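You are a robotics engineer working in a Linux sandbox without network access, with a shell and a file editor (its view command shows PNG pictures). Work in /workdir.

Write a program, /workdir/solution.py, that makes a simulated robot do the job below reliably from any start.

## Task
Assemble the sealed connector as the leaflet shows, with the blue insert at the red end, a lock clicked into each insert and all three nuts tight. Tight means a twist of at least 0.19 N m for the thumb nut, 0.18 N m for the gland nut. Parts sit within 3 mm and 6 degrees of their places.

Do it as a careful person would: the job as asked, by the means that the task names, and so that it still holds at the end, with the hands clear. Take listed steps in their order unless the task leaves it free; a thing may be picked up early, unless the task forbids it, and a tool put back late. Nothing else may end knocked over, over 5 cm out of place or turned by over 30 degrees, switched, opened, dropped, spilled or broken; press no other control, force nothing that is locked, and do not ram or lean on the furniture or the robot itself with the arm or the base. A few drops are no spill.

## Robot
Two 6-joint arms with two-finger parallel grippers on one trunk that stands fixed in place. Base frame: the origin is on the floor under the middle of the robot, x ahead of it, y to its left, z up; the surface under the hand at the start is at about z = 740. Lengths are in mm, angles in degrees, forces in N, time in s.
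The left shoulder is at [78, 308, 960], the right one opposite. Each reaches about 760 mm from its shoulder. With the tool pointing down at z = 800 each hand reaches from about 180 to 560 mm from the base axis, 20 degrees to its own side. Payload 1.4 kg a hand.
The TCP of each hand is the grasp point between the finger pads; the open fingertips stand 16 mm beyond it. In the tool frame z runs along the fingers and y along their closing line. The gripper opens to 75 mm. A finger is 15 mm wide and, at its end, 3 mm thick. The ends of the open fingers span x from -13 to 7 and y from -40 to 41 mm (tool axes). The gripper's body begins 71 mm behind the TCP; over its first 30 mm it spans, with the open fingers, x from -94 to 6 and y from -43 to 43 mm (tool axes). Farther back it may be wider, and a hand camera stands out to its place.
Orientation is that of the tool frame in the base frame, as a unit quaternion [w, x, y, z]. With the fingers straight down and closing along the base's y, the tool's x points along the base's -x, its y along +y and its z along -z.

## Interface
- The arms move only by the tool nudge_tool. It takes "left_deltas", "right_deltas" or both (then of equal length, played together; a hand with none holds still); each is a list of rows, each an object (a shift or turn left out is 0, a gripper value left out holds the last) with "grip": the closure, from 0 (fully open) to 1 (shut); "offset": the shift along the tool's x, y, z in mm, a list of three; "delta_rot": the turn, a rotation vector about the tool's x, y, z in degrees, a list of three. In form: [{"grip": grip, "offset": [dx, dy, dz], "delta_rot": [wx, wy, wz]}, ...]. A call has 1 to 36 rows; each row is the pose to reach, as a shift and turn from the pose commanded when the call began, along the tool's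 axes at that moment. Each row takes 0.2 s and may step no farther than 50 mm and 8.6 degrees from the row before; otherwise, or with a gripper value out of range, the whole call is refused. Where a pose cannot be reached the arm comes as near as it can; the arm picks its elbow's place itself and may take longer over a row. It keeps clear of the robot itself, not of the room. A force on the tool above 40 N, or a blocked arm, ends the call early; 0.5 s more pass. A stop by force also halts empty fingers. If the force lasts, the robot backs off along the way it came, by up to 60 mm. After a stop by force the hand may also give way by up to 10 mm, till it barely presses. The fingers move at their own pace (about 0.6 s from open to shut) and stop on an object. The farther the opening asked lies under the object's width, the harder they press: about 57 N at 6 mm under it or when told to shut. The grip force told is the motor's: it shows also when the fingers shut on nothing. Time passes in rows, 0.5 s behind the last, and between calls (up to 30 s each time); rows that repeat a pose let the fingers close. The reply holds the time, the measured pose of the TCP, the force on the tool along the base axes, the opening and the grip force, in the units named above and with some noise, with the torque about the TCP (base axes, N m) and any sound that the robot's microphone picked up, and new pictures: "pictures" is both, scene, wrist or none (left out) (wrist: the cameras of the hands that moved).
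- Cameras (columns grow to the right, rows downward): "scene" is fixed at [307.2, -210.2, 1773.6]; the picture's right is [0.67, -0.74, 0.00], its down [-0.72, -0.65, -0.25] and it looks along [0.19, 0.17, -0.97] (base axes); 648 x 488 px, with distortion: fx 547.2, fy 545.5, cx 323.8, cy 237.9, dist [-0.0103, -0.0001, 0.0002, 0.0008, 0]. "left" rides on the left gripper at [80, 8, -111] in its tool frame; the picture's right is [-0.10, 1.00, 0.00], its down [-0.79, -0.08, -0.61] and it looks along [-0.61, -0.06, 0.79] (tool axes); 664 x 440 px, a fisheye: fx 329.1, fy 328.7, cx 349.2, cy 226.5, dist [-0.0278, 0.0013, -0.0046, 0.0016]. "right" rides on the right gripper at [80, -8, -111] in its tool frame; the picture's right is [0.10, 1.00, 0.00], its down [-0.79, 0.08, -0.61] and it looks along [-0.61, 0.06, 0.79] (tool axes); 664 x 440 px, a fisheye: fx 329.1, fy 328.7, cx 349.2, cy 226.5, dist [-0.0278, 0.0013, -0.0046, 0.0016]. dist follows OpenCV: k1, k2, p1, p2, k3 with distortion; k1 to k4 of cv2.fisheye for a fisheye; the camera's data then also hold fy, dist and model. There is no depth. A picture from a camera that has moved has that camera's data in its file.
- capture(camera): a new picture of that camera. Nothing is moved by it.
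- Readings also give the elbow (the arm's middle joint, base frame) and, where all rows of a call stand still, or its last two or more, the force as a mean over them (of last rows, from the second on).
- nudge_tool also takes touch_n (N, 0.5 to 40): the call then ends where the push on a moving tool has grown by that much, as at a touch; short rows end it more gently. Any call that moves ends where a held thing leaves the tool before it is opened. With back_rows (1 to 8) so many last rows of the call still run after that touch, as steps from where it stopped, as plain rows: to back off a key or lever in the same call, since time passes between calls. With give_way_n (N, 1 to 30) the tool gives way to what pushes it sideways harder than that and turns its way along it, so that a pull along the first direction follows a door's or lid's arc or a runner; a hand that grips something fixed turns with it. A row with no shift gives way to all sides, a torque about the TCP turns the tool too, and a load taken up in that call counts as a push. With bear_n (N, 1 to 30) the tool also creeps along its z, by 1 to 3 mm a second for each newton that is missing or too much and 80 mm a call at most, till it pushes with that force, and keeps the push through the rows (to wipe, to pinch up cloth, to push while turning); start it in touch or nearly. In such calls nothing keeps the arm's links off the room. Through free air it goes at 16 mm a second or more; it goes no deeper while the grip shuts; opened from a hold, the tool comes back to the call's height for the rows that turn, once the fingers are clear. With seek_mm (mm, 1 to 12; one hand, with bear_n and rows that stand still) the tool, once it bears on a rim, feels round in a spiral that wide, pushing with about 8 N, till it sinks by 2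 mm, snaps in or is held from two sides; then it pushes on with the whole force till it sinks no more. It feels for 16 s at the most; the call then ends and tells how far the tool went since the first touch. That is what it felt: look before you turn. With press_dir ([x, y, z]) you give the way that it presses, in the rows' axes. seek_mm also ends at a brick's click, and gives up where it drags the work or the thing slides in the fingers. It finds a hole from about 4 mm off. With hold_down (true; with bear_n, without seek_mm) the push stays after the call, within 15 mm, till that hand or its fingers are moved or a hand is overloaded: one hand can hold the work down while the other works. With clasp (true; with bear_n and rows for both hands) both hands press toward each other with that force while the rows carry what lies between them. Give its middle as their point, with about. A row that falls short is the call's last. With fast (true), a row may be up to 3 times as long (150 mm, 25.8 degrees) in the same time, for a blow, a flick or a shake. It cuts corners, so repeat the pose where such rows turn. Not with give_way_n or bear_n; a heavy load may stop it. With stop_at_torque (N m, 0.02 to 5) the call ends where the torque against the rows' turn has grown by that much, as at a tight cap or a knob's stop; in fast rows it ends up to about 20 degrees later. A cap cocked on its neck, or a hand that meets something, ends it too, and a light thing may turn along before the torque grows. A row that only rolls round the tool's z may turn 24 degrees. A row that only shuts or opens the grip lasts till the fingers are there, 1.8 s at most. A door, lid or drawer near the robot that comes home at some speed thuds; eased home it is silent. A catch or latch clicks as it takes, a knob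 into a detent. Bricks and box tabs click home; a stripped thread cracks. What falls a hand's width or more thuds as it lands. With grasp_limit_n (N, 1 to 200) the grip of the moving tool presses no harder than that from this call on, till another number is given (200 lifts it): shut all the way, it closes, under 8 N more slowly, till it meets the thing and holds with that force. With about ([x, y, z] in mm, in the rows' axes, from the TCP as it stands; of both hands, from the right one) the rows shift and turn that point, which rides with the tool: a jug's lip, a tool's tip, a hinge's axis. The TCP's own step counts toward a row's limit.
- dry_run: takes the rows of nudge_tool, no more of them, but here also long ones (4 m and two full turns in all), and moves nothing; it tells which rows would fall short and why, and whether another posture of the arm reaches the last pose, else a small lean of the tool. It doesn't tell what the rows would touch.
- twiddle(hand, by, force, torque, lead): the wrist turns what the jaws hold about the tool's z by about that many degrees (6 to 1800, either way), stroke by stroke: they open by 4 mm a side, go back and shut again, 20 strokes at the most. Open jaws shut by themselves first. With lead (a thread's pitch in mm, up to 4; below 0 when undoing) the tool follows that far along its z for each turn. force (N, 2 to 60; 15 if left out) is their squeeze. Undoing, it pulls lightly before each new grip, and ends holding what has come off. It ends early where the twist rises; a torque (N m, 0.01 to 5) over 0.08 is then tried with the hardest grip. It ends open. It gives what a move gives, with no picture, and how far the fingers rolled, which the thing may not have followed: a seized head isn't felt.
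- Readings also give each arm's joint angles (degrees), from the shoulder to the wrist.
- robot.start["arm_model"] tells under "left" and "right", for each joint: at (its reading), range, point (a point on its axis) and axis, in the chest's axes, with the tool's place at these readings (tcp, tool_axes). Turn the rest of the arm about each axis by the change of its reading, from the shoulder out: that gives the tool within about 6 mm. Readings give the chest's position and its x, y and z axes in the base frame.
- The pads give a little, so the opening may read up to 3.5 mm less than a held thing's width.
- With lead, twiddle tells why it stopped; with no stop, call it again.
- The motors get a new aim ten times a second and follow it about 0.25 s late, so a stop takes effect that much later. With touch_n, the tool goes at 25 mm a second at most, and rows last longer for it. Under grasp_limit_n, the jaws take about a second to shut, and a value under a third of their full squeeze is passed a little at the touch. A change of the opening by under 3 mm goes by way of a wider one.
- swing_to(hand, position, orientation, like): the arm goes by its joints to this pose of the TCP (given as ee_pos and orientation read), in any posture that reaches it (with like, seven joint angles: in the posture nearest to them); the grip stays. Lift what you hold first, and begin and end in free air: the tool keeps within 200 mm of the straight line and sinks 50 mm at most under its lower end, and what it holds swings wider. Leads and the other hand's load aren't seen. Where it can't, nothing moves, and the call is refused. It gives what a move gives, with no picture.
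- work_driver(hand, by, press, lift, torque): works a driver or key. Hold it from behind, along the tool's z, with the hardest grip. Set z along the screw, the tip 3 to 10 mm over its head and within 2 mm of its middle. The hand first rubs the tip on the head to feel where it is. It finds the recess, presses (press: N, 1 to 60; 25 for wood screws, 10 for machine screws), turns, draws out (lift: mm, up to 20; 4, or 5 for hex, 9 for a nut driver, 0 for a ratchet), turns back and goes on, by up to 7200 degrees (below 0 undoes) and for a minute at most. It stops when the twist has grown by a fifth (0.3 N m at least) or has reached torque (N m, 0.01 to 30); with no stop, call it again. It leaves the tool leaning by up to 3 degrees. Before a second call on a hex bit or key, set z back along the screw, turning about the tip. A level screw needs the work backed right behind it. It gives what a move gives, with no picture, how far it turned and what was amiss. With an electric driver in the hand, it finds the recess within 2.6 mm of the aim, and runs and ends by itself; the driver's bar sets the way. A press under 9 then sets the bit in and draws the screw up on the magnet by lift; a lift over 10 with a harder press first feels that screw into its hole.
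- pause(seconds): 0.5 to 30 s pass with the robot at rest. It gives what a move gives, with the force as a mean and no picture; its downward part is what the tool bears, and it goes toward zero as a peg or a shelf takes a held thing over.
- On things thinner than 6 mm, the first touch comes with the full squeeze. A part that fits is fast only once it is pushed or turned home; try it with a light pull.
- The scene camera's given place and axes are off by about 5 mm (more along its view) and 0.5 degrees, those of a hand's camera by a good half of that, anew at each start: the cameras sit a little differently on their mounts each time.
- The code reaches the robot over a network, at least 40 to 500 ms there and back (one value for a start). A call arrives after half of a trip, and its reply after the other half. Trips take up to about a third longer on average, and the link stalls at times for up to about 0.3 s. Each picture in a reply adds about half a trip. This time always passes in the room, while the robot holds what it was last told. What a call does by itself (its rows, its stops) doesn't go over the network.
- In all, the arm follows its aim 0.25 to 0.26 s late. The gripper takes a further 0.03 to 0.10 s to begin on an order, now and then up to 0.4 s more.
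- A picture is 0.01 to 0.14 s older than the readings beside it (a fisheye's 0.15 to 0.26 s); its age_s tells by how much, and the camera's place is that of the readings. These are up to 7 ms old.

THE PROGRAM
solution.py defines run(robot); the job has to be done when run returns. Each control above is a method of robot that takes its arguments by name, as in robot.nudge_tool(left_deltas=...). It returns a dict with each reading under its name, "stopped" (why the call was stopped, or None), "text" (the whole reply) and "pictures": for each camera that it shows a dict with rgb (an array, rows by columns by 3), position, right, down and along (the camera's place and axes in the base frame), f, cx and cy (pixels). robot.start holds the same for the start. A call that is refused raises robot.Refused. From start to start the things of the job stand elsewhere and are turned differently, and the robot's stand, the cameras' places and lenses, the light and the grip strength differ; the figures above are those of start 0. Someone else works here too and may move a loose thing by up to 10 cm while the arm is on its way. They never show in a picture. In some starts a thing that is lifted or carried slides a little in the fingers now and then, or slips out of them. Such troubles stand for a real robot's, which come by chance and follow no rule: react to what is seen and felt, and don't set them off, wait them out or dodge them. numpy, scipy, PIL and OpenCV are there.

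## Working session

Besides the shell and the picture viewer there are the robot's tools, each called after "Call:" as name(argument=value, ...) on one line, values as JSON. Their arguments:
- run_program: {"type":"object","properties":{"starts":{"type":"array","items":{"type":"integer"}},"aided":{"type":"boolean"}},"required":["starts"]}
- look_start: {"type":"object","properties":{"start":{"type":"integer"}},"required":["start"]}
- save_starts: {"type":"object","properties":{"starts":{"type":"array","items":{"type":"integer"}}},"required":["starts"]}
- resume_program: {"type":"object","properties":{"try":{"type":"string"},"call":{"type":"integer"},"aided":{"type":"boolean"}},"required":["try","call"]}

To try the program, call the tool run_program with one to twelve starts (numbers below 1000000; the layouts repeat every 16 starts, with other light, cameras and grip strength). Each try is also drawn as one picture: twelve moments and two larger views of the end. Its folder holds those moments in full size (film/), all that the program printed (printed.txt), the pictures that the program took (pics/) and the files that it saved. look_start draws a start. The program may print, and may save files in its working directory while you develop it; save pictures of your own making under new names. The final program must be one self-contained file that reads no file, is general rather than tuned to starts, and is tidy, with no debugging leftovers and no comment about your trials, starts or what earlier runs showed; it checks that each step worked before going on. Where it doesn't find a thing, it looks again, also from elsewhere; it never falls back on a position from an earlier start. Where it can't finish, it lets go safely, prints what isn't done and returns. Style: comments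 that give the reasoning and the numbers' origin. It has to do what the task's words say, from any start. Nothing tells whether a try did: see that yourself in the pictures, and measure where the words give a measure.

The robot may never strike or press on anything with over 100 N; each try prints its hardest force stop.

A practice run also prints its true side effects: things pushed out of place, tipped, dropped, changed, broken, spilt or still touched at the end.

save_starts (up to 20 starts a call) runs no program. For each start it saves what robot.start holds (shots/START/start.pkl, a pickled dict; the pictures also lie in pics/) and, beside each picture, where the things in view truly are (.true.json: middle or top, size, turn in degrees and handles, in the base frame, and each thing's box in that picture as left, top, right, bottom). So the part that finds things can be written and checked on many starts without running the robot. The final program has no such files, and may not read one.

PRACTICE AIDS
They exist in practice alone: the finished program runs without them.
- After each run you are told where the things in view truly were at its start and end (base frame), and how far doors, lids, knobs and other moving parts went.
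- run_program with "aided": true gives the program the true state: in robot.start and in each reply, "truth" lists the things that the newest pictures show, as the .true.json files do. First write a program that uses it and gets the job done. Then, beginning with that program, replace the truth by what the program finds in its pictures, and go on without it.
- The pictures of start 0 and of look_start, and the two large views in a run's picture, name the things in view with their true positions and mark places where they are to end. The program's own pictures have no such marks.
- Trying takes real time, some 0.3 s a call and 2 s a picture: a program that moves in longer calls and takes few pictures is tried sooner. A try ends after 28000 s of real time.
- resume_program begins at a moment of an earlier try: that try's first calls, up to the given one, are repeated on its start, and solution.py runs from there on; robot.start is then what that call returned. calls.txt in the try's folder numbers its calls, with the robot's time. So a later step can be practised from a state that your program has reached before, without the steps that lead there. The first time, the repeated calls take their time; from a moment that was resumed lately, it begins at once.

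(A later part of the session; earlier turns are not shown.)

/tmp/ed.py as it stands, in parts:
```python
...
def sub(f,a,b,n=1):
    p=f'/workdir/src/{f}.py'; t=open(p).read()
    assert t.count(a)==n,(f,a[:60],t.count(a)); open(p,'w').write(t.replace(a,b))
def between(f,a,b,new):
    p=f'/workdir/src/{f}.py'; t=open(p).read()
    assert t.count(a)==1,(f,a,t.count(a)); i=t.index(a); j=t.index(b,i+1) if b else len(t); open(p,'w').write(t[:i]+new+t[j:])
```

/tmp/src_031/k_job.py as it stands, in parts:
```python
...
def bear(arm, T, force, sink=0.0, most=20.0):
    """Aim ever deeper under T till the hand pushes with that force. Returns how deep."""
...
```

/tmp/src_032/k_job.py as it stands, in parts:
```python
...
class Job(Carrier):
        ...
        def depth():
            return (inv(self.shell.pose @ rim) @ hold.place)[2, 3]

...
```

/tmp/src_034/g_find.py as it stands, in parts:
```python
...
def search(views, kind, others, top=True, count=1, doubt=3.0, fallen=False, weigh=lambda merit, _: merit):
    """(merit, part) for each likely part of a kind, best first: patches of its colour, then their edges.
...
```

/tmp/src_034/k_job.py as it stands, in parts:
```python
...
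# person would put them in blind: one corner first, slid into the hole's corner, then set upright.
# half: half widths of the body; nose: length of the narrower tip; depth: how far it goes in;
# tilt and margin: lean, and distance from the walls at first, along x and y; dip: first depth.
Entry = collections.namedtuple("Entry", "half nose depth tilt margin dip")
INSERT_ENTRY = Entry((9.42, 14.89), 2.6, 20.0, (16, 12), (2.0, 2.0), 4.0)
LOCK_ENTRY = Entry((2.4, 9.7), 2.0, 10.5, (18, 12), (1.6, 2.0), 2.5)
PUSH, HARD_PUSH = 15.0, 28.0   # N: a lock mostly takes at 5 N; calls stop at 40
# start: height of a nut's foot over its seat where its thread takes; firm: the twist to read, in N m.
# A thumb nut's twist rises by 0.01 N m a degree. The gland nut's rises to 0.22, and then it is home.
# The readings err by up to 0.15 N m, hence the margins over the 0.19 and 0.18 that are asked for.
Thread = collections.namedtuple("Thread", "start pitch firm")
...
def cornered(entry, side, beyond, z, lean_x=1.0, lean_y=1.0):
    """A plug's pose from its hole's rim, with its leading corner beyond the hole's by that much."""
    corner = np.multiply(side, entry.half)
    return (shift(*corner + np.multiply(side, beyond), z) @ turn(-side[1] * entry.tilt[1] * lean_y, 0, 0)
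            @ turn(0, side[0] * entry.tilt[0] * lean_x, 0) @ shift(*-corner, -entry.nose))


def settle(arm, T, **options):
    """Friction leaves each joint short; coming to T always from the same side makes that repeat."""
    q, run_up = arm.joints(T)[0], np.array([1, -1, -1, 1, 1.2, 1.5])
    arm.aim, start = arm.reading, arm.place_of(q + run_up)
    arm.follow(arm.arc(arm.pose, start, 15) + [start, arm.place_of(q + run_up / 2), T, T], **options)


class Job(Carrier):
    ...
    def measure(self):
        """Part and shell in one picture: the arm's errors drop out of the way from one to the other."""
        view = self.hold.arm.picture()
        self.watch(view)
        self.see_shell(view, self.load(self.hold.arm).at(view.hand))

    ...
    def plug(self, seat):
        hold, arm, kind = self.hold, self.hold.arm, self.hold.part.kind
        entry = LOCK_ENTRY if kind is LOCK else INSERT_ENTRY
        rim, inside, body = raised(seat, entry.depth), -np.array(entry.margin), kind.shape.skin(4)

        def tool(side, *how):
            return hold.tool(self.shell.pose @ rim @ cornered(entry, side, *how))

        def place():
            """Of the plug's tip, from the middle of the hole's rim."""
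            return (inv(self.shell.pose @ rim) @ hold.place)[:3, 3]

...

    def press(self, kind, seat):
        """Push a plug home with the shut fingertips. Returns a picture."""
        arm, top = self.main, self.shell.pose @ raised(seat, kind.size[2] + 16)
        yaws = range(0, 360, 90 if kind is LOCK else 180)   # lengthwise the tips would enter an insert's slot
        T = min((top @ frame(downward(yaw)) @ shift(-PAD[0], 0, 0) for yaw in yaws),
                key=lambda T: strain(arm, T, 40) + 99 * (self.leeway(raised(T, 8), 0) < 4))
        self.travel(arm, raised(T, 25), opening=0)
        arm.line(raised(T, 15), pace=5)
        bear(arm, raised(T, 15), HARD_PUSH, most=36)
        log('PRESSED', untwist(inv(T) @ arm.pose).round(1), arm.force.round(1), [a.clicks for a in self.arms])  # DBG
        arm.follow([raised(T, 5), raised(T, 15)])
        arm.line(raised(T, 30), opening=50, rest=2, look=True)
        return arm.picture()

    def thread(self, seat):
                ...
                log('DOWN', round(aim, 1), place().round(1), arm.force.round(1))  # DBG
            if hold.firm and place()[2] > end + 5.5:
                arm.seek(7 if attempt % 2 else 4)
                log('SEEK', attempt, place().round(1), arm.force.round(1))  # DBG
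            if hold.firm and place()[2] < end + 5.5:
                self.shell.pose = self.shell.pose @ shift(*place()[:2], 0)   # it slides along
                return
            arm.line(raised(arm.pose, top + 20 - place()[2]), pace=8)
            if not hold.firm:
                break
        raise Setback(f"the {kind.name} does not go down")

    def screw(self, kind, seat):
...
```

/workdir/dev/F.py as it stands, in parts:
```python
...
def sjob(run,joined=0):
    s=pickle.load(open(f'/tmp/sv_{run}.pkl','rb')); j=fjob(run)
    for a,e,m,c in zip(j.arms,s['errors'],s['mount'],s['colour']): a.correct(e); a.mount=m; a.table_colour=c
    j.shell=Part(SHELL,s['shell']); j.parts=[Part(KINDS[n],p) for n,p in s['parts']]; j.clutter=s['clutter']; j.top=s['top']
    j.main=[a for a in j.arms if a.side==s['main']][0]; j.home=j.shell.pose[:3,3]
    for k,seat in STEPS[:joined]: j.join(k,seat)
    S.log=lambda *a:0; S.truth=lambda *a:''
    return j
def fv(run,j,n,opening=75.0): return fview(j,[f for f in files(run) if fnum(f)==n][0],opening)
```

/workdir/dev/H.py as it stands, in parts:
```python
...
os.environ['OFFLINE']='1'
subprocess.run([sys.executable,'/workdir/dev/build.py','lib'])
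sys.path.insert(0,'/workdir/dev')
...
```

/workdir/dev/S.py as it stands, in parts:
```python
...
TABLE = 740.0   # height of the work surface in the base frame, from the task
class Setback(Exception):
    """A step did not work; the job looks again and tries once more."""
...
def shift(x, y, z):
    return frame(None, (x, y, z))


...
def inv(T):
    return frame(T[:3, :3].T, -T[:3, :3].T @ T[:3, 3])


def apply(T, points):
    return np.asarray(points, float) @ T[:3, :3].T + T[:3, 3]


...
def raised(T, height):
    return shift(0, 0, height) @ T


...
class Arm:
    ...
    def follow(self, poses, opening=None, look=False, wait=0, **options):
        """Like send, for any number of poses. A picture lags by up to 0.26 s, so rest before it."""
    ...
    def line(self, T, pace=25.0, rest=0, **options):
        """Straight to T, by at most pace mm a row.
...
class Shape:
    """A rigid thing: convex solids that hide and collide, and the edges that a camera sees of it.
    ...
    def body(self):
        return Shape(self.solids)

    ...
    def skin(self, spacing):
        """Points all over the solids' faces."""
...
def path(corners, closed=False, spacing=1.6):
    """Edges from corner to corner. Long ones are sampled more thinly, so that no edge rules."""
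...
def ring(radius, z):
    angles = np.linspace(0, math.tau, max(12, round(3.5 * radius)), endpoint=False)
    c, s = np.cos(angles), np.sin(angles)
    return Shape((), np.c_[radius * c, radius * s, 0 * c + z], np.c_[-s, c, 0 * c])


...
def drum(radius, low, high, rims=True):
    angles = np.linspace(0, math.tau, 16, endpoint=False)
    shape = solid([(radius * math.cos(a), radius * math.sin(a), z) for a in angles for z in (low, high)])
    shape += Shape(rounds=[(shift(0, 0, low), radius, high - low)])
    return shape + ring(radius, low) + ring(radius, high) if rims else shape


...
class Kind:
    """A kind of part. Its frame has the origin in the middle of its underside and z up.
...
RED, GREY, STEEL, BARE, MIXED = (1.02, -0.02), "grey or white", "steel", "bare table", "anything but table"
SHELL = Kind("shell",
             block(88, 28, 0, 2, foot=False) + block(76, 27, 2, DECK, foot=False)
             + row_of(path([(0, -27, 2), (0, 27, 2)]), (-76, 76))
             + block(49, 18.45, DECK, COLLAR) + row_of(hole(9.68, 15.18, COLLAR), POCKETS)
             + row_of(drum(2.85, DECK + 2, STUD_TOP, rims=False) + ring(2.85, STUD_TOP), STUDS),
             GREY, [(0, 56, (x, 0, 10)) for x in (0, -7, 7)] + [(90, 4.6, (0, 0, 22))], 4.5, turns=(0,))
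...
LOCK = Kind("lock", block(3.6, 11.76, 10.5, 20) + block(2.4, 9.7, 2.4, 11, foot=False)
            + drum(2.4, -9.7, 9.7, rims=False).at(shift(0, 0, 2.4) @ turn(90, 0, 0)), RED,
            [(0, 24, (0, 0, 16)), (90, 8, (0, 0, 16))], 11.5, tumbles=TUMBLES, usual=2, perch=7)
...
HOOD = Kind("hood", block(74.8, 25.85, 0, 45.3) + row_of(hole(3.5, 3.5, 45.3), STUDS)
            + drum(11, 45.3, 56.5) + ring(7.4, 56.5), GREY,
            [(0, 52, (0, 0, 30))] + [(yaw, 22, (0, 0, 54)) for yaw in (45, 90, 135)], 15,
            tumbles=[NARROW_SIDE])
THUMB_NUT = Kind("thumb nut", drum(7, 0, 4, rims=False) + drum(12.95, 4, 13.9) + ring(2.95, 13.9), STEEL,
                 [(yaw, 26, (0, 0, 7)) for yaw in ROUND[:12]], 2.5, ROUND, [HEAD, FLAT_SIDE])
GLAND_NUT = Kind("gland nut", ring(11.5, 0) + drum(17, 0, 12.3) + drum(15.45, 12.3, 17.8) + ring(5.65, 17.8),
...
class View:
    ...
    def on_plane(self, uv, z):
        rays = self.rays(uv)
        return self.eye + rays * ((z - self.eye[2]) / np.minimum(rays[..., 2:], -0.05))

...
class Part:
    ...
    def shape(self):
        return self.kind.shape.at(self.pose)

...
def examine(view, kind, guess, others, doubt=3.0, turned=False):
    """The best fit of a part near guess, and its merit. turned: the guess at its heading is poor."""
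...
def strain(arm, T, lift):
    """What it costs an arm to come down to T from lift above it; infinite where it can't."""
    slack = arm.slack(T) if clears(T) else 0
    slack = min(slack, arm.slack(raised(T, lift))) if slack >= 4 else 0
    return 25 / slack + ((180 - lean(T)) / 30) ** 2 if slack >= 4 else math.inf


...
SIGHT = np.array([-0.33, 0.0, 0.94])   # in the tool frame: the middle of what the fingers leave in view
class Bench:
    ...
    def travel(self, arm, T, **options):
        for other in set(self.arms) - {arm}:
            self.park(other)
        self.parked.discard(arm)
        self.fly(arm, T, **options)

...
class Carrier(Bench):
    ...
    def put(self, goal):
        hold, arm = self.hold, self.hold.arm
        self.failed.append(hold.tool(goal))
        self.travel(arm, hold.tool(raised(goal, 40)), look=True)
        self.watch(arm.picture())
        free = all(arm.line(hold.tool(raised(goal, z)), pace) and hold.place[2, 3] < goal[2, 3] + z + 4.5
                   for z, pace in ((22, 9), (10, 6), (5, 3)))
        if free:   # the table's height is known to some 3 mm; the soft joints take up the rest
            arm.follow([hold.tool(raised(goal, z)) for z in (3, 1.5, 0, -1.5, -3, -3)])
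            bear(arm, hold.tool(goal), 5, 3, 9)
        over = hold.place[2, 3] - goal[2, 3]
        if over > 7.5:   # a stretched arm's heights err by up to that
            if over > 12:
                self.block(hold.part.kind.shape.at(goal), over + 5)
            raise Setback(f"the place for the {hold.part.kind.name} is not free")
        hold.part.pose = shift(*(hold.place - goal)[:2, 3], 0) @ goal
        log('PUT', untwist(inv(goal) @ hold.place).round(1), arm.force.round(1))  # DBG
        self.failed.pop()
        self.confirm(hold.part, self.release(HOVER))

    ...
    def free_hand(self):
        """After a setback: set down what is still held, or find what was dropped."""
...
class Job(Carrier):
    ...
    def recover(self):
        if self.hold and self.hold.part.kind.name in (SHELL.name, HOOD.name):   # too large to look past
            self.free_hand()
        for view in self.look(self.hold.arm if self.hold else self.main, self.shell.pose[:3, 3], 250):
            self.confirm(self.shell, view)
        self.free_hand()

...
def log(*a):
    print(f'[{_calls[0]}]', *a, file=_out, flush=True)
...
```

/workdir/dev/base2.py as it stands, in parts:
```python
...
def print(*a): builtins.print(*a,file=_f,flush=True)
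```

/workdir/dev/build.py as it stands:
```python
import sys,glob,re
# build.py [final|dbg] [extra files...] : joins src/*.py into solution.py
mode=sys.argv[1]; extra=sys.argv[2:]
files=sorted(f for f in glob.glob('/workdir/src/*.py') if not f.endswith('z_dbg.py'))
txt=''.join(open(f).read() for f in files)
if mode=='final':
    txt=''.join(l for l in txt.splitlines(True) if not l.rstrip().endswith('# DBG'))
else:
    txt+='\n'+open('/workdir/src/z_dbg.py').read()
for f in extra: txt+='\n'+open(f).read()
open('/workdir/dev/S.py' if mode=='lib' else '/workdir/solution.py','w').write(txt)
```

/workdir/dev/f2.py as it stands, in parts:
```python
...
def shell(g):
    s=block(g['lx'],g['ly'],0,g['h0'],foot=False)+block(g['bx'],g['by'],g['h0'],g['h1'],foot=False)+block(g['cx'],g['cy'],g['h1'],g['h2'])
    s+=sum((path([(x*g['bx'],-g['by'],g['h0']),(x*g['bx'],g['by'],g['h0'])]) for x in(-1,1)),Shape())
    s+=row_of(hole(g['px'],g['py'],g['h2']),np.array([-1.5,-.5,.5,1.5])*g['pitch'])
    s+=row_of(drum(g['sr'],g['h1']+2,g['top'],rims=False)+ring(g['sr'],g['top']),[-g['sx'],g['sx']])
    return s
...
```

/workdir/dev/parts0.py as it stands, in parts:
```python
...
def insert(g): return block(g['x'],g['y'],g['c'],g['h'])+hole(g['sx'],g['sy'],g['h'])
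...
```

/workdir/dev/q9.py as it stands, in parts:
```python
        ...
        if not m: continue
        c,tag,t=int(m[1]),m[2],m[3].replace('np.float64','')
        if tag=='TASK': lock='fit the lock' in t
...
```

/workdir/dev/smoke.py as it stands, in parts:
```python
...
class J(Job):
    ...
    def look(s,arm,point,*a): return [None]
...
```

```bash
cd /workdir; grep -h "ENTER" runs/033_start*/out.txt | sed 's/np.float64//g' | awk '{print}' | python3 -c "
import sys,re
from collections import Counter
L=[]
for l in sys.stdin:
    m=re.search(r'\] ([\d.]+) (-?[\d.]+) \[',l[l.index('ENTER')+14:])
    L.append((float(m[1]),float(m[2])))
for d in sorted(set(x for x,_ in L)): print(d,sorted(e for x,e in L if x==d))
"; grep -h "ENTER" runs/033_start21/out.txt | sed 's/np.float64//g'; cat src/c_model.py | sed -n 1,127p; grep -n "def examine" -A32 src/g_find.py
```

```text
2.5 [-7.5, -7.2, -7.1, -7.0, -6.7, -6.7, -6.6, -6.5, -6.5, -6.4, -6.3, -6.3, -6.3, -6.1, -6.1, -6.0, -5.9, -5.9, -5.8, -5.8, -5.8, -5.7, -5.6, -5.5, -5.5, -5.5, -5.5, -5.5, -5.5, -5.4, -5.4, -5.4, -5.3, -5.3, -5.3, -5.2, -5.2, -5.2, -5.1, -5.1, -5.1, -5.1, -5.1, -5.0, -5.0, -4.8, -4.6, -4.4, 2.4, 2.8]
4.0 [-9.5, -9.5, -9.0, -8.9, -8.8, -8.5, -8.5, -8.5, -8.4, -8.1, -7.9, -7.9, -7.9, -7.8, -7.7, -7.7, -7.7, -7.6, -7.5, -7.5, -7.4, -7.4, -7.4, -7.3, -7.2, -7.2, -7.1, -7.1, -7.1, -7.0, -7.0, -6.9, -6.9, -6.9, -6.9, -6.8, -6.8, -6.7, -6.7, -6.7, -6.5, -6.4, -6.4, -6.4, -6.3, -6.0, -6.0, -5.5, -0.8, 2.4, 2.9]
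5.0 [2.2, 2.5]
5.5 [1.9]
[99] ENTER [ 1 -1] [(1.8), (1.7), (1.5), (1.1)] 4.0 -6.4 [ 5.  -5.8] [-1.  -0.8 -1.3]
[124] ENTER [1 1] [(5.2), (100.6), (inf), (inf)] 4.0 -6.7 [3.7 4.3] [-0.6  0.6 -0.5]
[167] ENTER [-1  1] [(1.4), (1.1), (100.2), (101.4)] 4.0 -6.8 [-4.   5.5] [-1.2 -1.1 -0.7]
[192] ENTER [-1  1] [(2.9), (inf), (inf), (inf)] 4.0 -6.0 [-4.6  4.4] [-1.8  1.  -1.2]
[218] ENTER [1 1] [(1.3), (3.6), (inf), (inf)] 2.5 -5.8 [3.1 6. ] [ 0.  -0.6  1. ]
[244] ENTER [1 1] [(1.8), (1.9), (inf), (4.0)] 2.5 -5.3 [4.9 6. ] [-1.8  1.1  0.2]
[270] ENTER [1 1] [(2.0), (2.2), (2.3), (inf)] 2.5 -5.4 [3.5 5.6] [-0.3  1.7  1. ]
[314] ENTER [-1 -1] [(0.1), (1.4), (101.4), (inf)] 2.5 2.4 [ 1.6 -0.7] [-1.7 -1.  18.5]
[322] ENTER [-1 -1] [(0.0), (1.3), (101.5), (inf)] 4.0 2.9 [ 2.7 -0.8] [-1.  -0.8 17. ]
[330] ENTER [-1  1] [(-0.2), (1.5), (101.7), (inf)] 5.0 2.2 [1.5 2. ] [-1.  -0.1 18.6]
[338] ENTER [-1 -1] [(0.2), (1.3), (101.5), (inf)] 2.5 2.8 [ 1.2 -2.2] [-0.1  0.  16.3]
[346] ENTER [-1  1] [(-0.1), (1.6), (101.6), (inf)] 4.0 2.4 [0.4 2.7] [-1.3  0.1 18.5]
[354] ENTER [-1 -1] [(-0.2), (1.2), (102.1), (inf)] 5.0 2.5 [5.5 0.3] [-0.6  0.3 20.2]
[379] ENTER [-1 -1] [(0.5), (1.5), (100.9), (inf)] 2.5 -5.4 [-3.1 -2.8] [-0.3 -0.7  0.6]

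# ---------------------------------------------------------------- shapes

class Shape:
    """A rigid thing: convex solids that hide and collide, and the edges that a camera sees of it.

    solids: (planes, corners); points and tangents: samples along the edges;
    rounds: (pose, radius, height) of cylinders, whose outline depends on the view.
    """

    def __init__(self, solids=(), points=np.zeros((0, 3)), tangents=np.zeros((0, 3)), rounds=()):
        self.solids, self.points, self.tangents = list(solids), points, tangents
        self.rounds = list(rounds)

    def __add__(self, other):
        return Shape(self.solids + other.solids, np.vstack([self.points, other.points]),
                     np.vstack([self.tangents, other.tangents]), self.rounds + other.rounds)

    def at(self, T):
        solids = [(planes @ inv(T), apply(T, corners)) for planes, corners in self.solids]
        return Shape(solids, apply(T, self.points), self.tangents @ T[:3, :3].T,
                     [(T @ C, radius, height) for C, radius, height in self.rounds])

    def body(self):
        return Shape(self.solids)

    @property
    def corners(self):
        return np.vstack([corners for _, corners in self.solids])

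    def hides(self, points, eye, margin=-0.12):
        """Which points cannot be seen from eye. A negative margin keeps the shape's own edges."""
        hidden = np.zeros(len(points), bool)
        for planes, _ in self.solids:
            near = points @ planes[:, :3].T + (planes[:, 3] - margin)
            far = planes[:, :3] @ eye + (planes[:, 3] - margin)
            cross = near / (near - far + 1e-12)
            enter = np.where(near > 0, np.where(far > 0, 2.0, cross), 0.0).max(1)
            leave = np.where((near <= 0) & (far > 0), cross, 1.0).min(1)
            hidden |= enter < leave
        return hidden

    def edges(self, eye):
        """Points and tangents of the edges that show from eye."""
        points, tangents = [self.points], [self.tangents]
        for C, radius, height in self.rounds:
            x, y, _ = apply(inv(C), eye)
            if math.hypot(x, y) > radius:
                half = math.acos(radius / math.hypot(x, y))
                for angle in math.atan2(y, x) + np.array([-half, half]):
                    foot = radius * np.array([math.cos(angle), math.sin(angle), 0.0])
                    side = path([foot, foot + [0, 0, height]]).at(C)
                    points.append(side.points)
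                    tangents.append(side.tangents)
        points, tangents = np.vstack(points), np.vstack(tangents)
        seen = ~self.hides(points, eye)
        return points[seen], tangents[seen]

    def distance(self, points):
        """How far each point lies outside (a lower bound); negative inside."""
        far = np.full(len(points), np.inf)
        for planes, _ in self.solids:
            far = np.minimum(far, (points @ planes[:, :3].T + planes[:, 3]).max(1))
        return far

    def skin(self, spacing):
        """Points all over the solids' faces."""
        points = []
        for _, corners in self.solids:
            for a, b, c in corners[ConvexHull(corners).simplices]:
                count = math.ceil(max(norm(b - a), norm(c - a), norm(c - b)) / spacing)
                points += [a + ((b - a) * i + (c - a) * j) / count
                           for i in range(count + 1) for j in range(count + 1 - i)]
        points = np.reshape(points, (-1, 3))
        return points[np.unique((points / (0.6 * spacing)).round(), axis=0, return_index=True)[1]]


def path(corners, closed=False, spacing=1.6):
    """Edges from corner to corner. Long ones are sampled more thinly, so that no edge rules."""
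    corners = np.array(corners, float)
    points, tangents = [], []
    for a, b in zip(corners, np.roll(corners, -1, 0) if closed else corners[1:]):
        length = norm(b - a)
        count = max(1, round(min(length / spacing, 12 + length / (4 * spacing))))
        points.append(a + (np.arange(count)[:, None] + 0.5) / count * (b - a))
        tangents.append(np.tile((b - a) / length, (count, 1)))
    return Shape((), np.vstack(points), np.vstack(tangents))


def oblong(x, y, z):
    return [(-x, -y, z), (x, -y, z), (x, y, z), (-x, y, z)]


def hole(x, y, z):
    return path(oblong(x, y, z), closed=True)


def ring(radius, z):
    angles = np.linspace(0, math.tau, max(12, round(3.5 * radius)), endpoint=False)
    c, s = np.cos(angles), np.sin(angles)
    return Shape((), np.c_[radius * c, radius * s, 0 * c + z], np.c_[-s, c, 0 * c])


def solid(corners):
    corners = np.array(corners, float)
    return Shape([(np.unique(ConvexHull(corners).equations.round(6), axis=0), corners)])


def block(x, y, low, high, foot=True):
    """A box of half widths x and y between two heights."""
    bottom, top = oblong(x, y, low), oblong(x, y, high)
    shape = solid(bottom + top) + path(top, closed=True)
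    for a, b in zip(bottom, top):
        shape += path([a, b])
    return shape + path(bottom, closed=True) if foot else shape


def drum(radius, low, high, rims=True):
    angles = np.linspace(0, math.tau, 16, endpoint=False)
    shape = solid([(radius * math.cos(a), radius * math.sin(a), z) for a in angles for z in (low, high)])
    shape += Shape(rounds=[(shift(0, 0, low), radius, high - low)])
    return shape + ring(radius, low) + ring(radius, high) if rims else shape


def row_of(shape, places):
    return sum((shape.at(shift(x, 0, 0)) for x in places), Shape())

100:def examine(view, kind, guess, others, doubt=3.0, turned=False):
101-    """The best fit of a part near guess, and its merit. turned: the guess at its heading is poor."""
102-    large, lies = kind.size.max() > 60, quarters(guess) == 1
103-    tilt = 6 if kind.perch and large else doubt / 4   # the gasket may lie aslant on its holder
104-    yaw = 0.1 if kind.turns == ROUND and not lies else 45 if turned and not large else 3 + 2 * turned
105-    slide = doubt * (1 + 1.5 * (large and turned))
106-    spread = [slide, slide, doubt + kind.perch / 2 * turned, tilt, tilt, yaw]
107-    middle = shift(*apply(guess, kind.middle))
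108-    fits = [locate(view, kind.shape, middle @ turn(0, 0, flip) @ inv(middle) @ guess, spread, others=others)
109-            for flip in ((0, 180) if turned and (lies or kind.tint is MIXED) else (0,))]
110-    # Colour tells nothing of steel that mirrors the hand close by, nor of a part in front of others.
111-    backed = others.hides(apply(guess, [kind.middle]), 2 * apply(guess, kind.middle) - view.eye)[0]
112-    trust = 1 if (kind.tint is STEEL or backed) and not turned else 0.4
113-    merits = [fit.score * min(1, trust + overlap(view, kind, fit.pose, others)) for fit in fits]
114-    return max(merits), fits[np.argmax(merits)].pose
115-
116-
117-def triangulate(kind, trials):
118-    """One pose from several (merit, pose, view): each is good to 1.5 mm across its ray, 8 along it."""
119-    trials = sorted(trials, key=lambda trial: -trial[0])
120-    pose, weights, pull = trials[0][1], np.zeros((3, 3)), np.zeros(3)
121-    for merit, other, view in trials:
122-        middle = apply(other, kind.middle)
123-        ray = (middle - view.eye) / norm(middle - view.eye)
124-        if merit > trials[0][0] - 0.25 and norm(middle - apply(pose, kind.middle)) < 15:
125-            weight = np.eye(3) / 1.5 ** 2 - np.outer(ray, ray) * (1 / 1.5 ** 2 - 1 / 8 ** 2)
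126-            weights, pull = weights + weight, pull + weight @ middle
127-    return shift(*np.linalg.solve(weights, pull) - apply(pose, kind.middle)) @ pose
128-
129-
130-def clearest(views, shape, others):
131-    """The pictures that show most of a shape, the one that shows it largest first."""
132-    corners = shape.corners
```

```bash
cd /workdir/dev; export OMP_NUM_THREADS=1; cat ed.py; cat > /tmp/e1.py <<'EOF'
import sys; sys.path.insert(0,'/workdir/dev')
from ed import *
sub('k_job','''# half: half widths of the body; nose: length of the narrower tip; depth: how far it goes in;
# tilt and margin: lean, and distance from the walls at first, along x and y; dip: first depth.
Entry = collections.namedtuple("Entry", "half nose depth tilt margin dip")
INSERT_ENTRY = Entry((9.42, 14.89), 2.6, 20.0, (16, 12), (2.0, 2.0), 4.0)
LOCK_ENTRY = Entry((2.4, 9.7), 2.0, 10.5, (18, 12), (1.6, 2.0), 2.5)
''','''# half: half widths of the body; nose: length of the narrower tip; depth: how far it goes in;
# tilt: lean along x and y; dip: first depth; bias: how much too near to the camera it looks in the hand;
# margins: distance from the walls at first, attempt by attempt, since what looking gets wrong repeats.
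Entry = collections.namedtuple("Entry", "half nose depth tilt dip bias margins")
INSERT_ENTRY = Entry((9.42, 14.89), 2.6, 20.0, (16, 12), 4.0, 0.0,
                     ((2, 2), (3, 3), (2, 2), (4, 3), (3, 4), (2, 2)))
LOCK_ENTRY = Entry((2.4, 9.7), 2.0, 10.5, (18, 12), 2.5, 0.8,
                   ((1.6, 2), (0.2, 3), (2.6, 3), (-0.8, 3), (0.8, 3), (3.4, 3)))
''')
between('k_job','        rim, inside, body = raised(seat, entry.depth)','    def press(self','''        rim, body, clicks = raised(seat, entry.depth), kind.shape.skin(4), arm.clicks

        def tool(side, *how):
            return hold.tool(self.shell.pose @ rim @ cornered(entry, side, *how))

        def place():
            """Of the plug's tip, from the middle of the hole's rim."""
            return (inv(self.shell.pose @ rim) @ hold.place)[:3, 3]

        def within(side, margin=entry.margins[0]):
            sight = (inv(self.shell.pose) @ tool(side, (0, 0), 0))[:2, :3] @ SIGHT
            return -np.array(margin) - entry.bias * side * sight

        def awkward(side):
            T = tool(side, within(side), -entry.dip)
            home = apply(inv(self.shell.pose), self.home)[:2]   # the shell is dragged toward the corner
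            leeway = self.leeway(T, arm.opening + 1, apply(hold.pose, body[body[:, 2] > 12]))
            return strain(arm, T, 25) - side @ home / 20 + 99 * (leeway < 1)

        def enter(side, inside, dip):
            """Dip the corner, slide it into the hole's, and stand up about one wall, then the other."""
            # The aim goes 7 to 9 mm beyond the walls, which takes the 2 to 3 N that friction eats.
            shares = (0.8, 0.6, 0.4, 0.2, 0, -0.15, -0.15)
            moves = ([tool(side, inside, z) for z in np.linspace(4, -dip, 5)[1:]]
                     + [tool(side, inside + (7 - inside) * min(1, i / 7), -dip) for i in range(1, 9)],
                     [tool(side, (9 - 2 * k, 7), k - dip - 1, k, 1) for k in shares[:-1]],
                     [tool(side, (7 + 2 * k, 9 - 2 * k), k - dip - 2, -0.1, k) for k in shares])
            if not all(map(arm.follow, moves)) and arm.clicks <= clicks:
                return False
            before = self.shell.pose
            self.shell.pose = before @ shift(*place()[:2], 0)   # the shell has slid along
            arm.follow([tool(side, (2, 2), -dip - 2, 0, 0)] + [tool(side, (0, 0), -dip - 3, 0, 0)] * 2)
            log('ENTER', side, [round(awkward(s), 1) for s in sides], dip, round(place()[2] + entry.nose, 1), (inv(before) @ self.shell.pose)[:2, 3].round(1), arm.force.round(1))  # DBG
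            if arm.clicks > clicks or place()[2] + entry.nose < -entry.dip:   # a lock may take this early
                return True
            self.shell.pose = between(before, self.shell.pose, 0.25)   # or the plug has, over the rim
            return False

        sides = sorted(np.array([(1, 1), (1, -1), (-1, 1), (-1, -1)]), key=awkward)
        best, other = sides[0], sides[1 if awkward(sides[1]) < 20 else 0]
        self.travel(arm, tool(best, within(best), 18))
        for side, margin, deeper in zip((best, best, other) * 2, entry.margins, (0, 1, 2) * 2):
            inside, dip = within(side, margin), entry.dip + deeper
            arm.line(tool(side, inside, 14), look=True)
            self.measure()
            settle(arm, tool(side, inside, 5), look=True)
            self.measure()
            settle(arm, tool(side, inside, 4))
            if enter(side, inside, dip):
                T, sink = tool(side, (0, 0), -dip - 3, 0, 0), max(0, entry.depth - entry.nose - dip - 7)
                arm.follow([raised(T, -z) for z in np.linspace(0, sink, 4)[1:]])
                sink = bear(arm, T, PUSH, sink, sink + 20)
                if kind is LOCK and arm.clicks <= clicks:
                    bear(arm, T, HARD_PUSH - 5, sink, sink + 6)
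                log('PUSHED', round(place()[2] + entry.depth, 1), arm.force.round(1), [a.clicks for a in self.arms])  # DBG
                if kind is not LOCK or arm.clicks > clicks or place()[2] > -entry.depth - 7:
                    return   # a lock that sinks too far without a click has missed its slot
            arm.line(raised(arm.pose, 16 - place()[2]), pace=5)
        raise Setback(f"the {kind.name} does not go in")

''')
sub('j_carry','''        over = hold.place[2, 3] - goal[2, 3]
''','''        if not hold.firm:
            raise Setback(f"the {hold.part.kind.name} has slipped")
        over = hold.place[2, 3] - goal[2, 3]
''')
EOF
python /tmp/e1.py; diff /tmp/src_034/k_job.py ../src/k_job.py | head -120; grep -n "not free" -B3 -A3 ../runs/034_start49/printed.txt | head; grep -n "" ../runs/034_start49/calls.txt | sed -n 1,5p
```

```text
import sys
def sub(f,a,b,n=1):
    p=f'/workdir/src/{f}.py'; t=open(p).read()
    assert t.count(a)==n,(f,a[:60],t.count(a)); open(p,'w').write(t.replace(a,b))
def between(f,a,b,new):
    p=f'/workdir/src/{f}.py'; t=open(p).read()
    assert t.count(a)==1,(f,a,t.count(a)); i=t.index(a); j=t.index(b,i+1) if b else len(t); open(p,'w').write(t[:i]+new+t[j:])
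7,10c7,13
< # tilt and margin: lean, and distance from the walls at first, along x and y; dip: first depth.
< Entry = collections.namedtuple("Entry", "half nose depth tilt margin dip")
< INSERT_ENTRY = Entry((9.42, 14.89), 2.6, 20.0, (16, 12), (2.0, 2.0), 4.0)
< LOCK_ENTRY = Entry((2.4, 9.7), 2.0, 10.5, (18, 12), (1.6, 2.0), 2.5)
---
> # tilt: lean along x and y; dip: first depth; bias: how much too near to the camera it looks in the hand;
> # margins: distance from the walls at first, attempt by attempt, since what looking gets wrong repeats.
> Entry = collections.namedtuple("Entry", "half nose depth tilt dip bias margins")
> INSERT_ENTRY = Entry((9.42, 14.89), 2.6, 20.0, (16, 12), 4.0, 0.0,
>                      ((2, 2), (3, 3), (2, 2), (4, 3), (3, 4), (2, 2)))
> LOCK_ENTRY = Entry((2.4, 9.7), 2.0, 10.5, (18, 12), 2.5, 0.8,
>                    ((1.6, 2), (0.2, 3), (2.6, 3), (-0.8, 3), (0.8, 3), (3.4, 3)))
203c206
<         rim, inside, body = raised(seat, entry.depth), -np.array(entry.margin), kind.shape.skin(4)
---
>         rim, body, clicks = raised(seat, entry.depth), kind.shape.skin(4), arm.clicks
211a215,218
>         def within(side, margin=entry.margins[0]):
>             sight = (inv(self.shell.pose) @ tool(side, (0, 0), 0))[:2, :3] @ SIGHT
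>             return -np.array(margin) - entry.bias * side * sight
> 
213c220
<             T = tool(side, inside, -entry.dip)
---
>             T = tool(side, within(side), -entry.dip)
218c225
<         def enter(side, dip):
---
>         def enter(side, inside, dip):
226c233
<             if not all(map(arm.follow, moves)):
---
>             if not all(map(arm.follow, moves)) and arm.clicks <= clicks:
232c239
<             if place()[2] + entry.nose < -dip - 1:
---
>             if arm.clicks > clicks or place()[2] + entry.nose < -entry.dip:   # a lock may take this early
239,240c246,248
<         self.travel(arm, tool(best, inside, 18))
<         for side, deeper in zip((best, best, other, best, other, best), itertools.cycle((0, 1.5, 2.5))):
---
>         self.travel(arm, tool(best, within(best), 18))
>         for side, margin, deeper in zip((best, best, other) * 2, entry.margins, (0, 1, 2) * 2):
>             inside, dip = within(side, margin), entry.dip + deeper
246,247c254
<             dip, clicks = entry.dip + deeper, arm.clicks
<             if enter(side, dip):
---
>             if enter(side, inside, dip):
1:fit the blue insert: the place for the thumb nut is not free
2-fit the lock: the lock has slipped
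3-fit the lock: the right arm was stopped on its way
4-fit the thumb nut: the right arm was stopped on its way
1:1 3.7 s nudge_tool
2:2 6.0 s nudge_tool
3:3 8.7 s nudge_tool
4:4 11.2 s nudge_tool
5:5 13.8 s nudge_tool
```

```bash
cd /workdir/dev; export OMP_NUM_THREADS=1; python build.py lib; cat ps.py; ls ../runs/034_start49/pics/*.png | sed 's#.*/##' | awk -F_ '$1>=520 && $1<=640' | tr '\n' ' '; ls /tmp/sv_*; sed -n 128,246p ../src/g_find.py
```

```text
# ps.py run scale cols crop(x0,y0,x1,y1|-) n1 n2 ... : contact sheet of a run's pictures
import sys,glob,cv2,numpy as np
run,scale,cols,crop=sys.argv[1],float(sys.argv[2]),int(sys.argv[3]),sys.argv[4]
fs=sorted(glob.glob(f'/workdir/runs/{run}/pics/*.png'),key=lambda f:int(f.split('/')[-1].split('_')[0])); num=lambda f:int(f.split('/')[-1].split('_')[0])
sel=[]
for a in sys.argv[5:]:
    lo,hi=(a.split('-')+[a])[:2]; sel+=[f for f in fs if int(lo)<=num(f)<=int(hi)]
ims=[]
for f in sel:
    im=cv2.imread(f)
    if crop!='-': x0,y0,x1,y1=map(int,crop.split(',')); im=im[y0:y1,x0:x1]
    im=cv2.resize(im,None,fx=scale,fy=scale,interpolation=cv2.INTER_AREA if scale<1 else cv2.INTER_CUBIC)
    cv2.putText(im,f.split('/')[-1][:-4],(4,14),0,.5,(0,255,255),1,cv2.LINE_AA); ims.append(im)
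while len(ims)%cols: ims.append(0*ims[0])
cv2.imwrite('/tmp/a.png',np.vstack([np.hstack(ims[i:i+cols]) for i in range(0,len(ims),cols)])); print(len(sel))
529_right.png 530_right.png 536_right.png 537_right.png 538_right.png 539_right.png 540_right.png 541_right.png 542_right.png 544_right.png 546_left.png 547_left.png 548_left.png 549_left.png 550_left.png 551_left.png 554_right.png 555_right.png 556_right.png 557_right.png 558_right.png 559_right.png 561_right.png 567_right.png 568_right.png 569_right.png 578_right.png 579_right.png 581_right.png 582_right.png 583_right.png 585_right.png 595_right.png 597_right.png 606_right.png 607_right.png 613_right.png 614_right.png 615_right.png 624_right.png 625_right.png 626_right.png 627_right.png 638_right.png /tmp/sv_034_start49.pkl
/tmp/sv_034_start52.pkl
/tmp/sv_034_start56.pkl


def clearest(views, shape, others):
    """The pictures that show most of a shape, the one that shows it largest first."""
    corners = shape.corners
    points = np.vstack([corners, (corners + corners.mean(0)) / 2])
    shares = [view.shows(points, others).mean() for view in views]
    worth = [share ** 3 / norm(view.eye - corners.mean(0)) for share, view in zip(shares, views)]
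    return [views[i] for i in np.argsort(worth)[::-1] if shares[i] > 0.6]


def guesses(views, kind, rest, others, top, count):
    """Where a part may rest: a patch of its colour is sharpest at about the height of its top faces."""
    shape = kind.shape.at(rest)
    height = heights(shape.at(shift(*GROUND[100, 100])))
    for tint in kind.tints:
        plan = stain(views, tint, 0.9 * height[height > 0].mean(), others)
        yield from (pose @ rest for pose in patches(plan, top, shape, count))


def search(views, kind, others, top=True, count=1, doubt=3.0, fallen=False, weigh=lambda merit, _: merit):
    """(merit, part) for each likely part of a kind, best first: patches of its colour, then their edges.

    Where it may have fallen, every way up is tried, for a wrong one can fit well too.
    """
    found = []
    for rank, rest in enumerate(kind.rests if fallen else kind.rests[:kind.usual]):
        perch = kind.perch * (lean(rest) == 0)
        rest, earlier = raised(rest, perch / 2), len(found) * fallen
        for guess in guesses(views, kind, rest, others, top, count + 4 + 2 * fallen):
            certain = [part for merit, part in apart(found[earlier:]) if merit > CERTAIN]
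            if len(certain) >= count:
                break
            if any(norm((part.middle - apply(guess, kind.middle))[:2]) < 20 for part in certain):
                continue
            trials = [(*examine(view, kind, guess, others, doubt, turned=True), view)
                      for view in clearest(views, kind.shape.at(guess), others)[:3]]
            if trials:
                part = Part(kind, triangulate(kind, trials))
                afloat = abs(part.pose[2, 3] - TABLE - rest[2, 3]) - perch / 2 - 1.3 * doubt
                merit = np.mean(sorted(trial[0] for trial in trials)[-2:]) - 0.025 * np.clip(afloat, 0, 12)
                found.append((weigh(merit - 0.03 * (rank >= kind.usual), part), part))
    return apart(found)


def apart(found):
    """Of finds that share a place, the best."""
    kept = []
    for merit, part in sorted(found, key=lambda pair: -pair[0]):
        if all(norm(part.middle - other.middle) > 18 for _, other in kept):
            kept.append((merit, part))
    return kept


def carve(views, others):
    """How high unknown things stand over each cell: all space but that through which bare table shows.

    With the light glancing off it, wood can pass for table; so one picture in four has to agree.
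    """
    ground, levels = GROUND[::2, ::2], np.arange(2, 60, 4)
    votes = np.zeros(levels.shape + ground.shape[:2] + (2,), int)
    for view in views:
        bare = view.coloured(BARE) > 0
        known = view.blind | view.cover(others, 7)
        marks = np.dstack([cv2.erode((bare & ~view.blind).astype(np.uint8), disc(2)), ~bare & ~known])
        for i, level in enumerate(levels):
            votes[i] += lookup(marks, view.project(ground + [0, 0, level])) > 0
    height = 4.0 * np.cumprod(votes[..., 1] > 3 * votes[..., 0], 0).sum(0)
    height = np.kron(height, np.ones((2, 2))).astype(np.float32)
    return cv2.dilate(cv2.erode(height, np.ones((3, 3))), np.ones((5, 5)))


def face_red_end(shell, views):
    """The shell's edges are the same either way round; its red end is to be the one at -x."""
    def redness(pose):
        end = apply(pose, [(-82, y, 2) for y in range(-24, 25, 4)])
        return sum(lookup(cv2.dilate(view.coloured(RED), disc(2)), view.project(end))[view.shows(end)].sum()
                   for view in views)
    shell.pose = max(shell.pose, shell.pose @ turn(0, 0, 180), key=redness)


def glimpses(views):
    """Before calibration pictures disagree by centimetres, so each is searched for the shell alone."""
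    return [(*pair, view) for view in views for pair in search([view], SHELL, Shape(), doubt=6)[:1]]


def lacking(kind, parts):
    return sum(needed is kind for needed, _ in STEPS) - sum(part.kind is kind for part in parts)


def take_stock(arms, views):
    """The shell, the loose parts and the table. The shell calibrates the arms; each part refines that."""
    found = sorted((glimpse for glimpse in glimpses(views) if glimpse[0] > SURE), key=lambda g: -g[0])
    found = [glimpse for glimpse in found if gap(glimpse[1].pose, found[0][1].pose)[0] < 70]
    if len(found) < 3:
        raise Setback("the shell was not found")
    shell = Part(SHELL, on_table(*found[0][1].pose[:2, 3], heading(found[0][1].pose)))
    sightings, parts = [], []
    for _, part, view in found:
        pose = part.pose @ turn(0, 0, 180 * (gap(part.pose, shell.pose)[1] > 90))
        sightings.append(Sighting(view, shell, Fit([view], SHELL.shape, pose, [5, 5, 5, 3, 3, 3])))
    calibrate(arms, views, sightings)
    top = table_top(views)
    kinds = [HOOD] + INSERTS + [GLAND_NUT, GASKET, THUMB_NUT, LOCK]   # the plainest first
    for enough, kind in itertools.product((CLEAR, SURE), kinds):   # doubtful ones when the rest is known
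        count, others = lacking(kind, parts), together([shell] + parts)
        if not count:
            continue
        new = search(views, kind, others, top, count)
        log('FOUND', kind.name, [(round(m, 2), *p.pose[:3, 3].round().tolist(), round(lean(p.pose))) for m, p in new[:count + 1]])  # DBG
        new = [part for merit, part in new[:count] if merit > enough]
        for part in new:
            for view in clearest(views, part.shape, others)[:6 * (lean(part.pose) < 4 and not kind.perch)]:
                fit = locate(view, kind.shape, part.pose, [3, 3, 3, 0.7, 0.7, 1.5], others=others)
                sightings += [Sighting(view, part, fit)] * (fit.score > 0.65)
        parts += new
        calibrate(arms, views, sightings, 3)
    face_red_end(shell, views)
    return shell, parts, top
```

```bash
cd /workdir/dev; export OMP_NUM_THREADS=1; python ps.py 034_start49 0.75 3 - 541-542 555-556 561 567; sed -n 1,60p ../src/g_find.py | head -100
```

```text
6


# ---------------------------------------------------------------- finding
# The table within the arms' reach, as a grid of cells.
CORNER, CELL, CELLS = np.array([130.0, -560.0]), 2.0, (330, 560)
GROUND = np.dstack([*(np.indices(CELLS) * CELL + CORNER[:, None, None]), np.full(CELLS, TABLE)])
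# Merits: other things stay under the first, a part taken the wrong way up mostly under the
# second in a close picture, and always under the third.
SURE, CLEAR, CERTAIN = 0.55, 0.72, 0.85


class Part:
    def __init__(self, kind, pose):
        self.kind, self.pose, self.doubted = kind, pose, False

    @property
    def shape(self):
        return self.kind.shape.at(self.pose)

    @property
    def lowest(self):
        return apply(self.pose, self.kind.shape.corners)[:, 2].min()

    @property
    def middle(self):
        return apply(self.pose, self.kind.middle)


def together(parts):
    return sum((part.shape.body() for part in parts), Shape())


def room(blocked):
    """For each cell, the distance to the nearest blocked one."""
    return cv2.distanceTransform((~blocked).astype(np.uint8), cv2.DIST_L2, 5) * CELL


def table_colour(views):
    """Most of what lies between the two arms is bare table; the brighter half of it is the lit part."""
    points = GROUND[85:235:5, 180:380:5].reshape(-1, 3)
    colours = np.vstack([lookup(view.image, view.project(points))[view.shows(points)] for view in views])
    return np.median(colours[colours[:, 1] >= np.median(colours[:, 1])], 0)


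def stain(views, tint, height, others):
    """For each cell, the share of the pictures that show that tint at that height over it."""
    total, weight = np.zeros(CELLS), np.full(CELLS, 1e-9)
    for view in views:
        image = np.where(view.blind | view.cover(others, 2), np.nan, view.coloured(tint))
        values = lookup(image.astype(np.float32), view.project(GROUND + [0, 0, height]))
        near = np.isfinite(values) / np.square(GROUND - view.eye).sum(2)
        total, weight = total + near * np.nan_to_num(values), weight + near
    return (total / weight).astype(np.float32)


def table_top(views):
    """The cells of the table, which stands square to the robot.

    Only near by are its edges set off against the floor; the wall farther out has its colour.
    """
```

View /tmp/a.png

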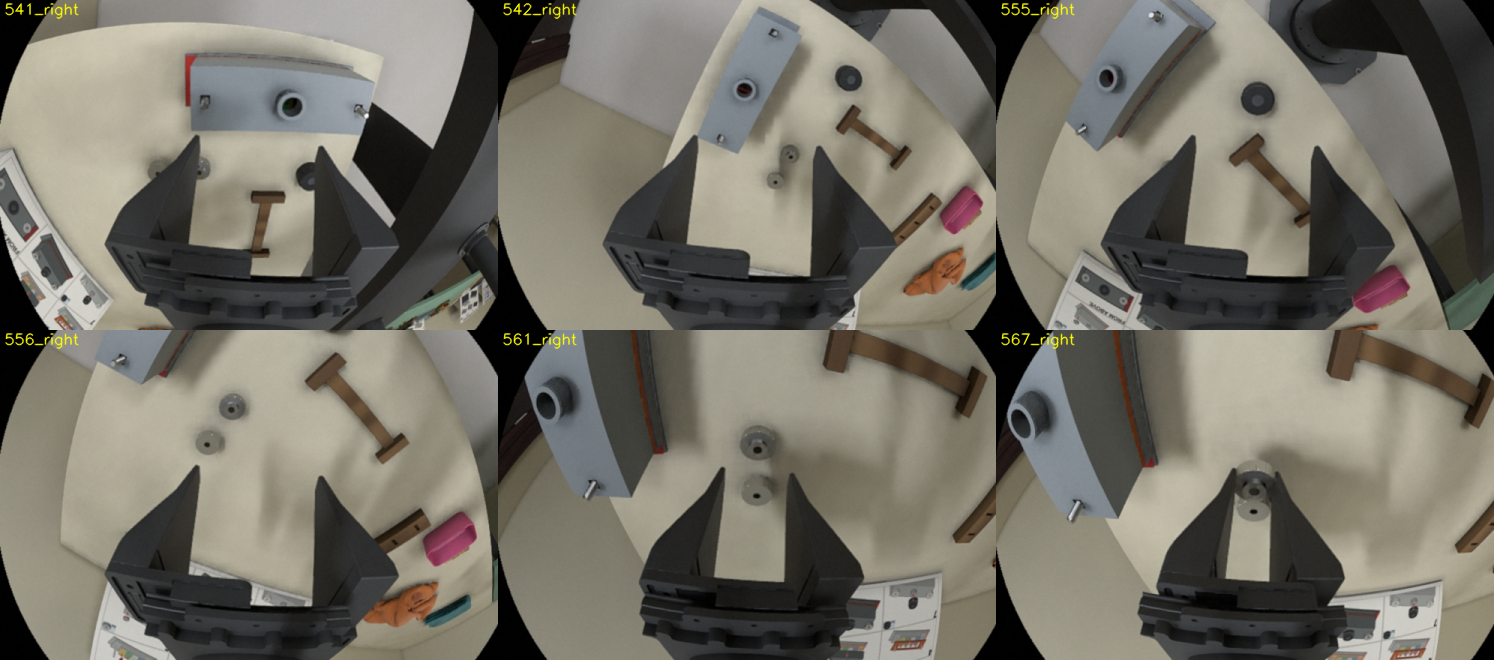

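```bash
cd /workdir/dev; export OMP_NUM_THREADS=1; cat > q10.py <<'EOF'
from F import *
np.set_printoptions(suppress=True,linewidth=200)
run='034_start49'; j=sjob(run,10)
old=THUMB_NUT.shape
variants={'old':old,'r7':old+ring(7,0),'r7+hole':old+ring(7,0)+ring(2.95,0)}
for n,op,uvs in ((542,75,[(390,206),(370,241)]),(556,75,[(310,102),(280,150)]),(561,40,[(346,150),(345,213)])):
    v=fv(run,j,n,op)
    for which,uv in zip(('inverted','upright'),uvs):
        p=v.on_plane(np.array([uv],float),TABLE+9)[0]; out=[]
        for name,sh in variants.items():
            THUMB_NUT.shape=sh
            r=[]
            for rest in THUMB_NUT.rests[:2]:
                m,pose=examine(v,THUMB_NUT,shift(p[0],p[1],TABLE)@rest,Shape(),turned=True); r.append((round(m,2),round(apply(pose,THUMB_NUT.middle)[2]-TABLE-7,1)))
            out.append((name,r))
        print(n,which,str(out).replace('np.float64',''))
EOF
python q10.py
```

```text
542 inverted [('old', [(0.67, (-0.5)), (0.73, (0.9))]), ('r7', [(0.67, (-0.5)), (0.75, (0.8))]), ('r7+hole', [(0.67, (-0.5)), (0.75, (0.8))])]
542 upright [('old', [(0.77, (-1.2)), (0.68, (0.5))]), ('r7', [(0.77, (-1.2)), (0.54, (0.6))]), ('r7+hole', [(0.77, (-1.2)), (0.5, (0.5))])]
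556 inverted [('old', [(0.78, (-2.7)), (0.85, (0.1))]), ('r7', [(0.78, (-2.7)), (0.82, (-0.1))]), ('r7+hole', [(0.78, (-2.7)), (0.84, (-0.2))])]
556 upright [('old', [(0.78, (-1.1)), (0.71, (1.5))]), ('r7', [(0.78, (-1.1)), (0.55, (1.5))]), ('r7+hole', [(0.78, (-1.1)), (0.52, (1.5))])]
561 inverted [('old', [((0.67), (-2.7)), ((0.77), (0.4))]), ('r7', [((0.67), (-2.7)), ((0.77), (0.4))]), ('r7+hole', [((0.67), (-2.7)), ((0.79), (0.4))])]
561 upright [('old', [((0.47), (0.1)), ((0.42), (3.4))]), ('r7', [((0.47), (0.1)), ((0.35), (3.5))]), ('r7+hole', [((0.47), (0.1)), ((0.32), (3.6))])]
```

```bash
cd /workdir/dev; export OMP_NUM_THREADS=1; cat > /tmp/e2.py <<'EOF'
import sys; sys.path.insert(0,'/workdir/dev')
from ed import *
sub('d_parts','''THUMB_NUT = Kind("thumb nut", drum(7, 0, 4, rims=False) + drum(12.95, 4, 13.9) + ring(2.95, 13.9), STEEL,
''','''THUMB_NUT = Kind("thumb nut", drum(7, 0, 4, rims=False) + ring(7, 0) + ring(2.95, 0)
                 + drum(12.95, 4, 13.9) + ring(2.95, 13.9), STEEL,
''')
sub('k_job','''        if self.hold and self.hold.part.kind.name in (SHELL.name, HOOD.name):   # too large to look past
            self.free_hand()
        for view in self.look(self.hold.arm if self.hold else self.main, self.shell.pose[:3, 3], 250):
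''','''        """Find the shell again and free the hand; that first, if its load is lost or too large to look past."""
        if self.hold and (not self.hold.firm or self.hold.part.kind.name in (SHELL.name, HOOD.name)):
            self.free_hand()
        for view in self.look(self.hold.arm if self.hold else self.main, self.shell.pose[:3, 3], 250):
''')
EOF
python /tmp/e2.py; python build.py lib; cat smoke.py; (timeout 500 python smoke.py 1 3 | tail -5) & (timeout 500 python smoke.py 2 8 | tail -5); wait
```

```text
# the whole job on a kinematic stand-in: finds Python errors only
import sys; A0=sys.argv[1:]; sys.argv=sys.argv[:1]
from p2 import *
from scipy.spatial.transform import Rotation
class Kin(Fake):
    class Refused(Exception): pass
    def nudge_tool(s,**k):
        side='left' if 'left_deltas' in k else 'right'; rows=k[side+'_deltas']; arm=s.arms[side]; s.calls+=1
        P=np.eye(4)
        for r in rows:
            Q=twist(np.r_[r['offset'],r['delta_rot']]); d,a=gap(P,Q); P=Q
            if d>50*(1+2*k.get('fast',0)) or a>(24 if 'stop_at_torque' in k else 8.6*(1+2*k.get('fast',0))): raise s.Refused('step')
        T=arm.aim@P; x,y,z,w=Rotation.from_matrix(T[:3,:3]).as_quat(); o=arm.opening
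        if 'grip' in rows[-1]: o=75*(1-rows[-1]['grip']); o=o or s.width
        heard='heard: snap' if rng.random()<.05 else ''
        return {side+'_orientation':[w,x,y,z],side+'_ee_pos':T[:3,3],side+'_grip_width':o,side+'_wrist_force':[0,0,rng.choice([0,0,0,30])],side+'_ft_torque':[0,0,rng.choice([0,.6])],'text':heard,'stopped':'x' if 'stop_at_torque' in k and rng.random()<.3 else None,'pictures':{}}
class J(Job):
    def survey(s): pass
    def look(s,arm,point,*a): return [None]
    def watch(s,*a): pass
    def measure(s): pass
    def see_shell(s,*a,**k): pass
    def confirm(s,*a): return True
    def pick(s,part,move): robot.width=move.grip.width-1 if move.grip else 0; return Job.pick(s,part,move)
    def screw(s,kind,seat): robot.width=kind.size[0]-1; return Job.screw(s,kind,seat)
    def inspect(s,views,kind,seat,likely=0):
        list(views)
        if rng.random()<.15: raise Setback('smoke')
        return likely+rng.choice([0,0,0,2,4]+[-10]*(kind is THUMB_NUT))
Arm.picture=lambda s:None
rng=np.random.default_rng(int(A0[0])); n=int(A0[1])
d=setup(n); robot=Kin(d.arms[0].robot.start); robot.calls=0; j=J(robot); robot.arms={a.side:a for a in j.arms}
j.shell,j.parts,j.top,j.clutter,j.main,j.home=d.shell,d.parts,d.top,d.clutter,j.arms[1],d.shell.pose[:3,3]
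S.log=lambda *a:(print(a[-1]) if a[0]=='SETBACK' and a[-1] else 0); S.snapshot=lambda j:0; S.extra=lambda r:''; S.truth=lambda *a:''
print(j.assemble(),robot.calls)
tighten the thumb nut: the thumb nut does not get tight at its seat
tighten the thumb nut: smoke
tighten the gland nut: the gland nut does not get tight at its seat
tighten the gland nut: smoke
[] 850
tighten the thumb nut: the thumb nut does not get tight at its seat
tighten the thumb nut: the thumb nut does not get tight at its seat
tighten the thumb nut: the thumb nut does not get tight at its seat
fit the gland nut: the gland nut stands 9 mm too high
[] 647
```

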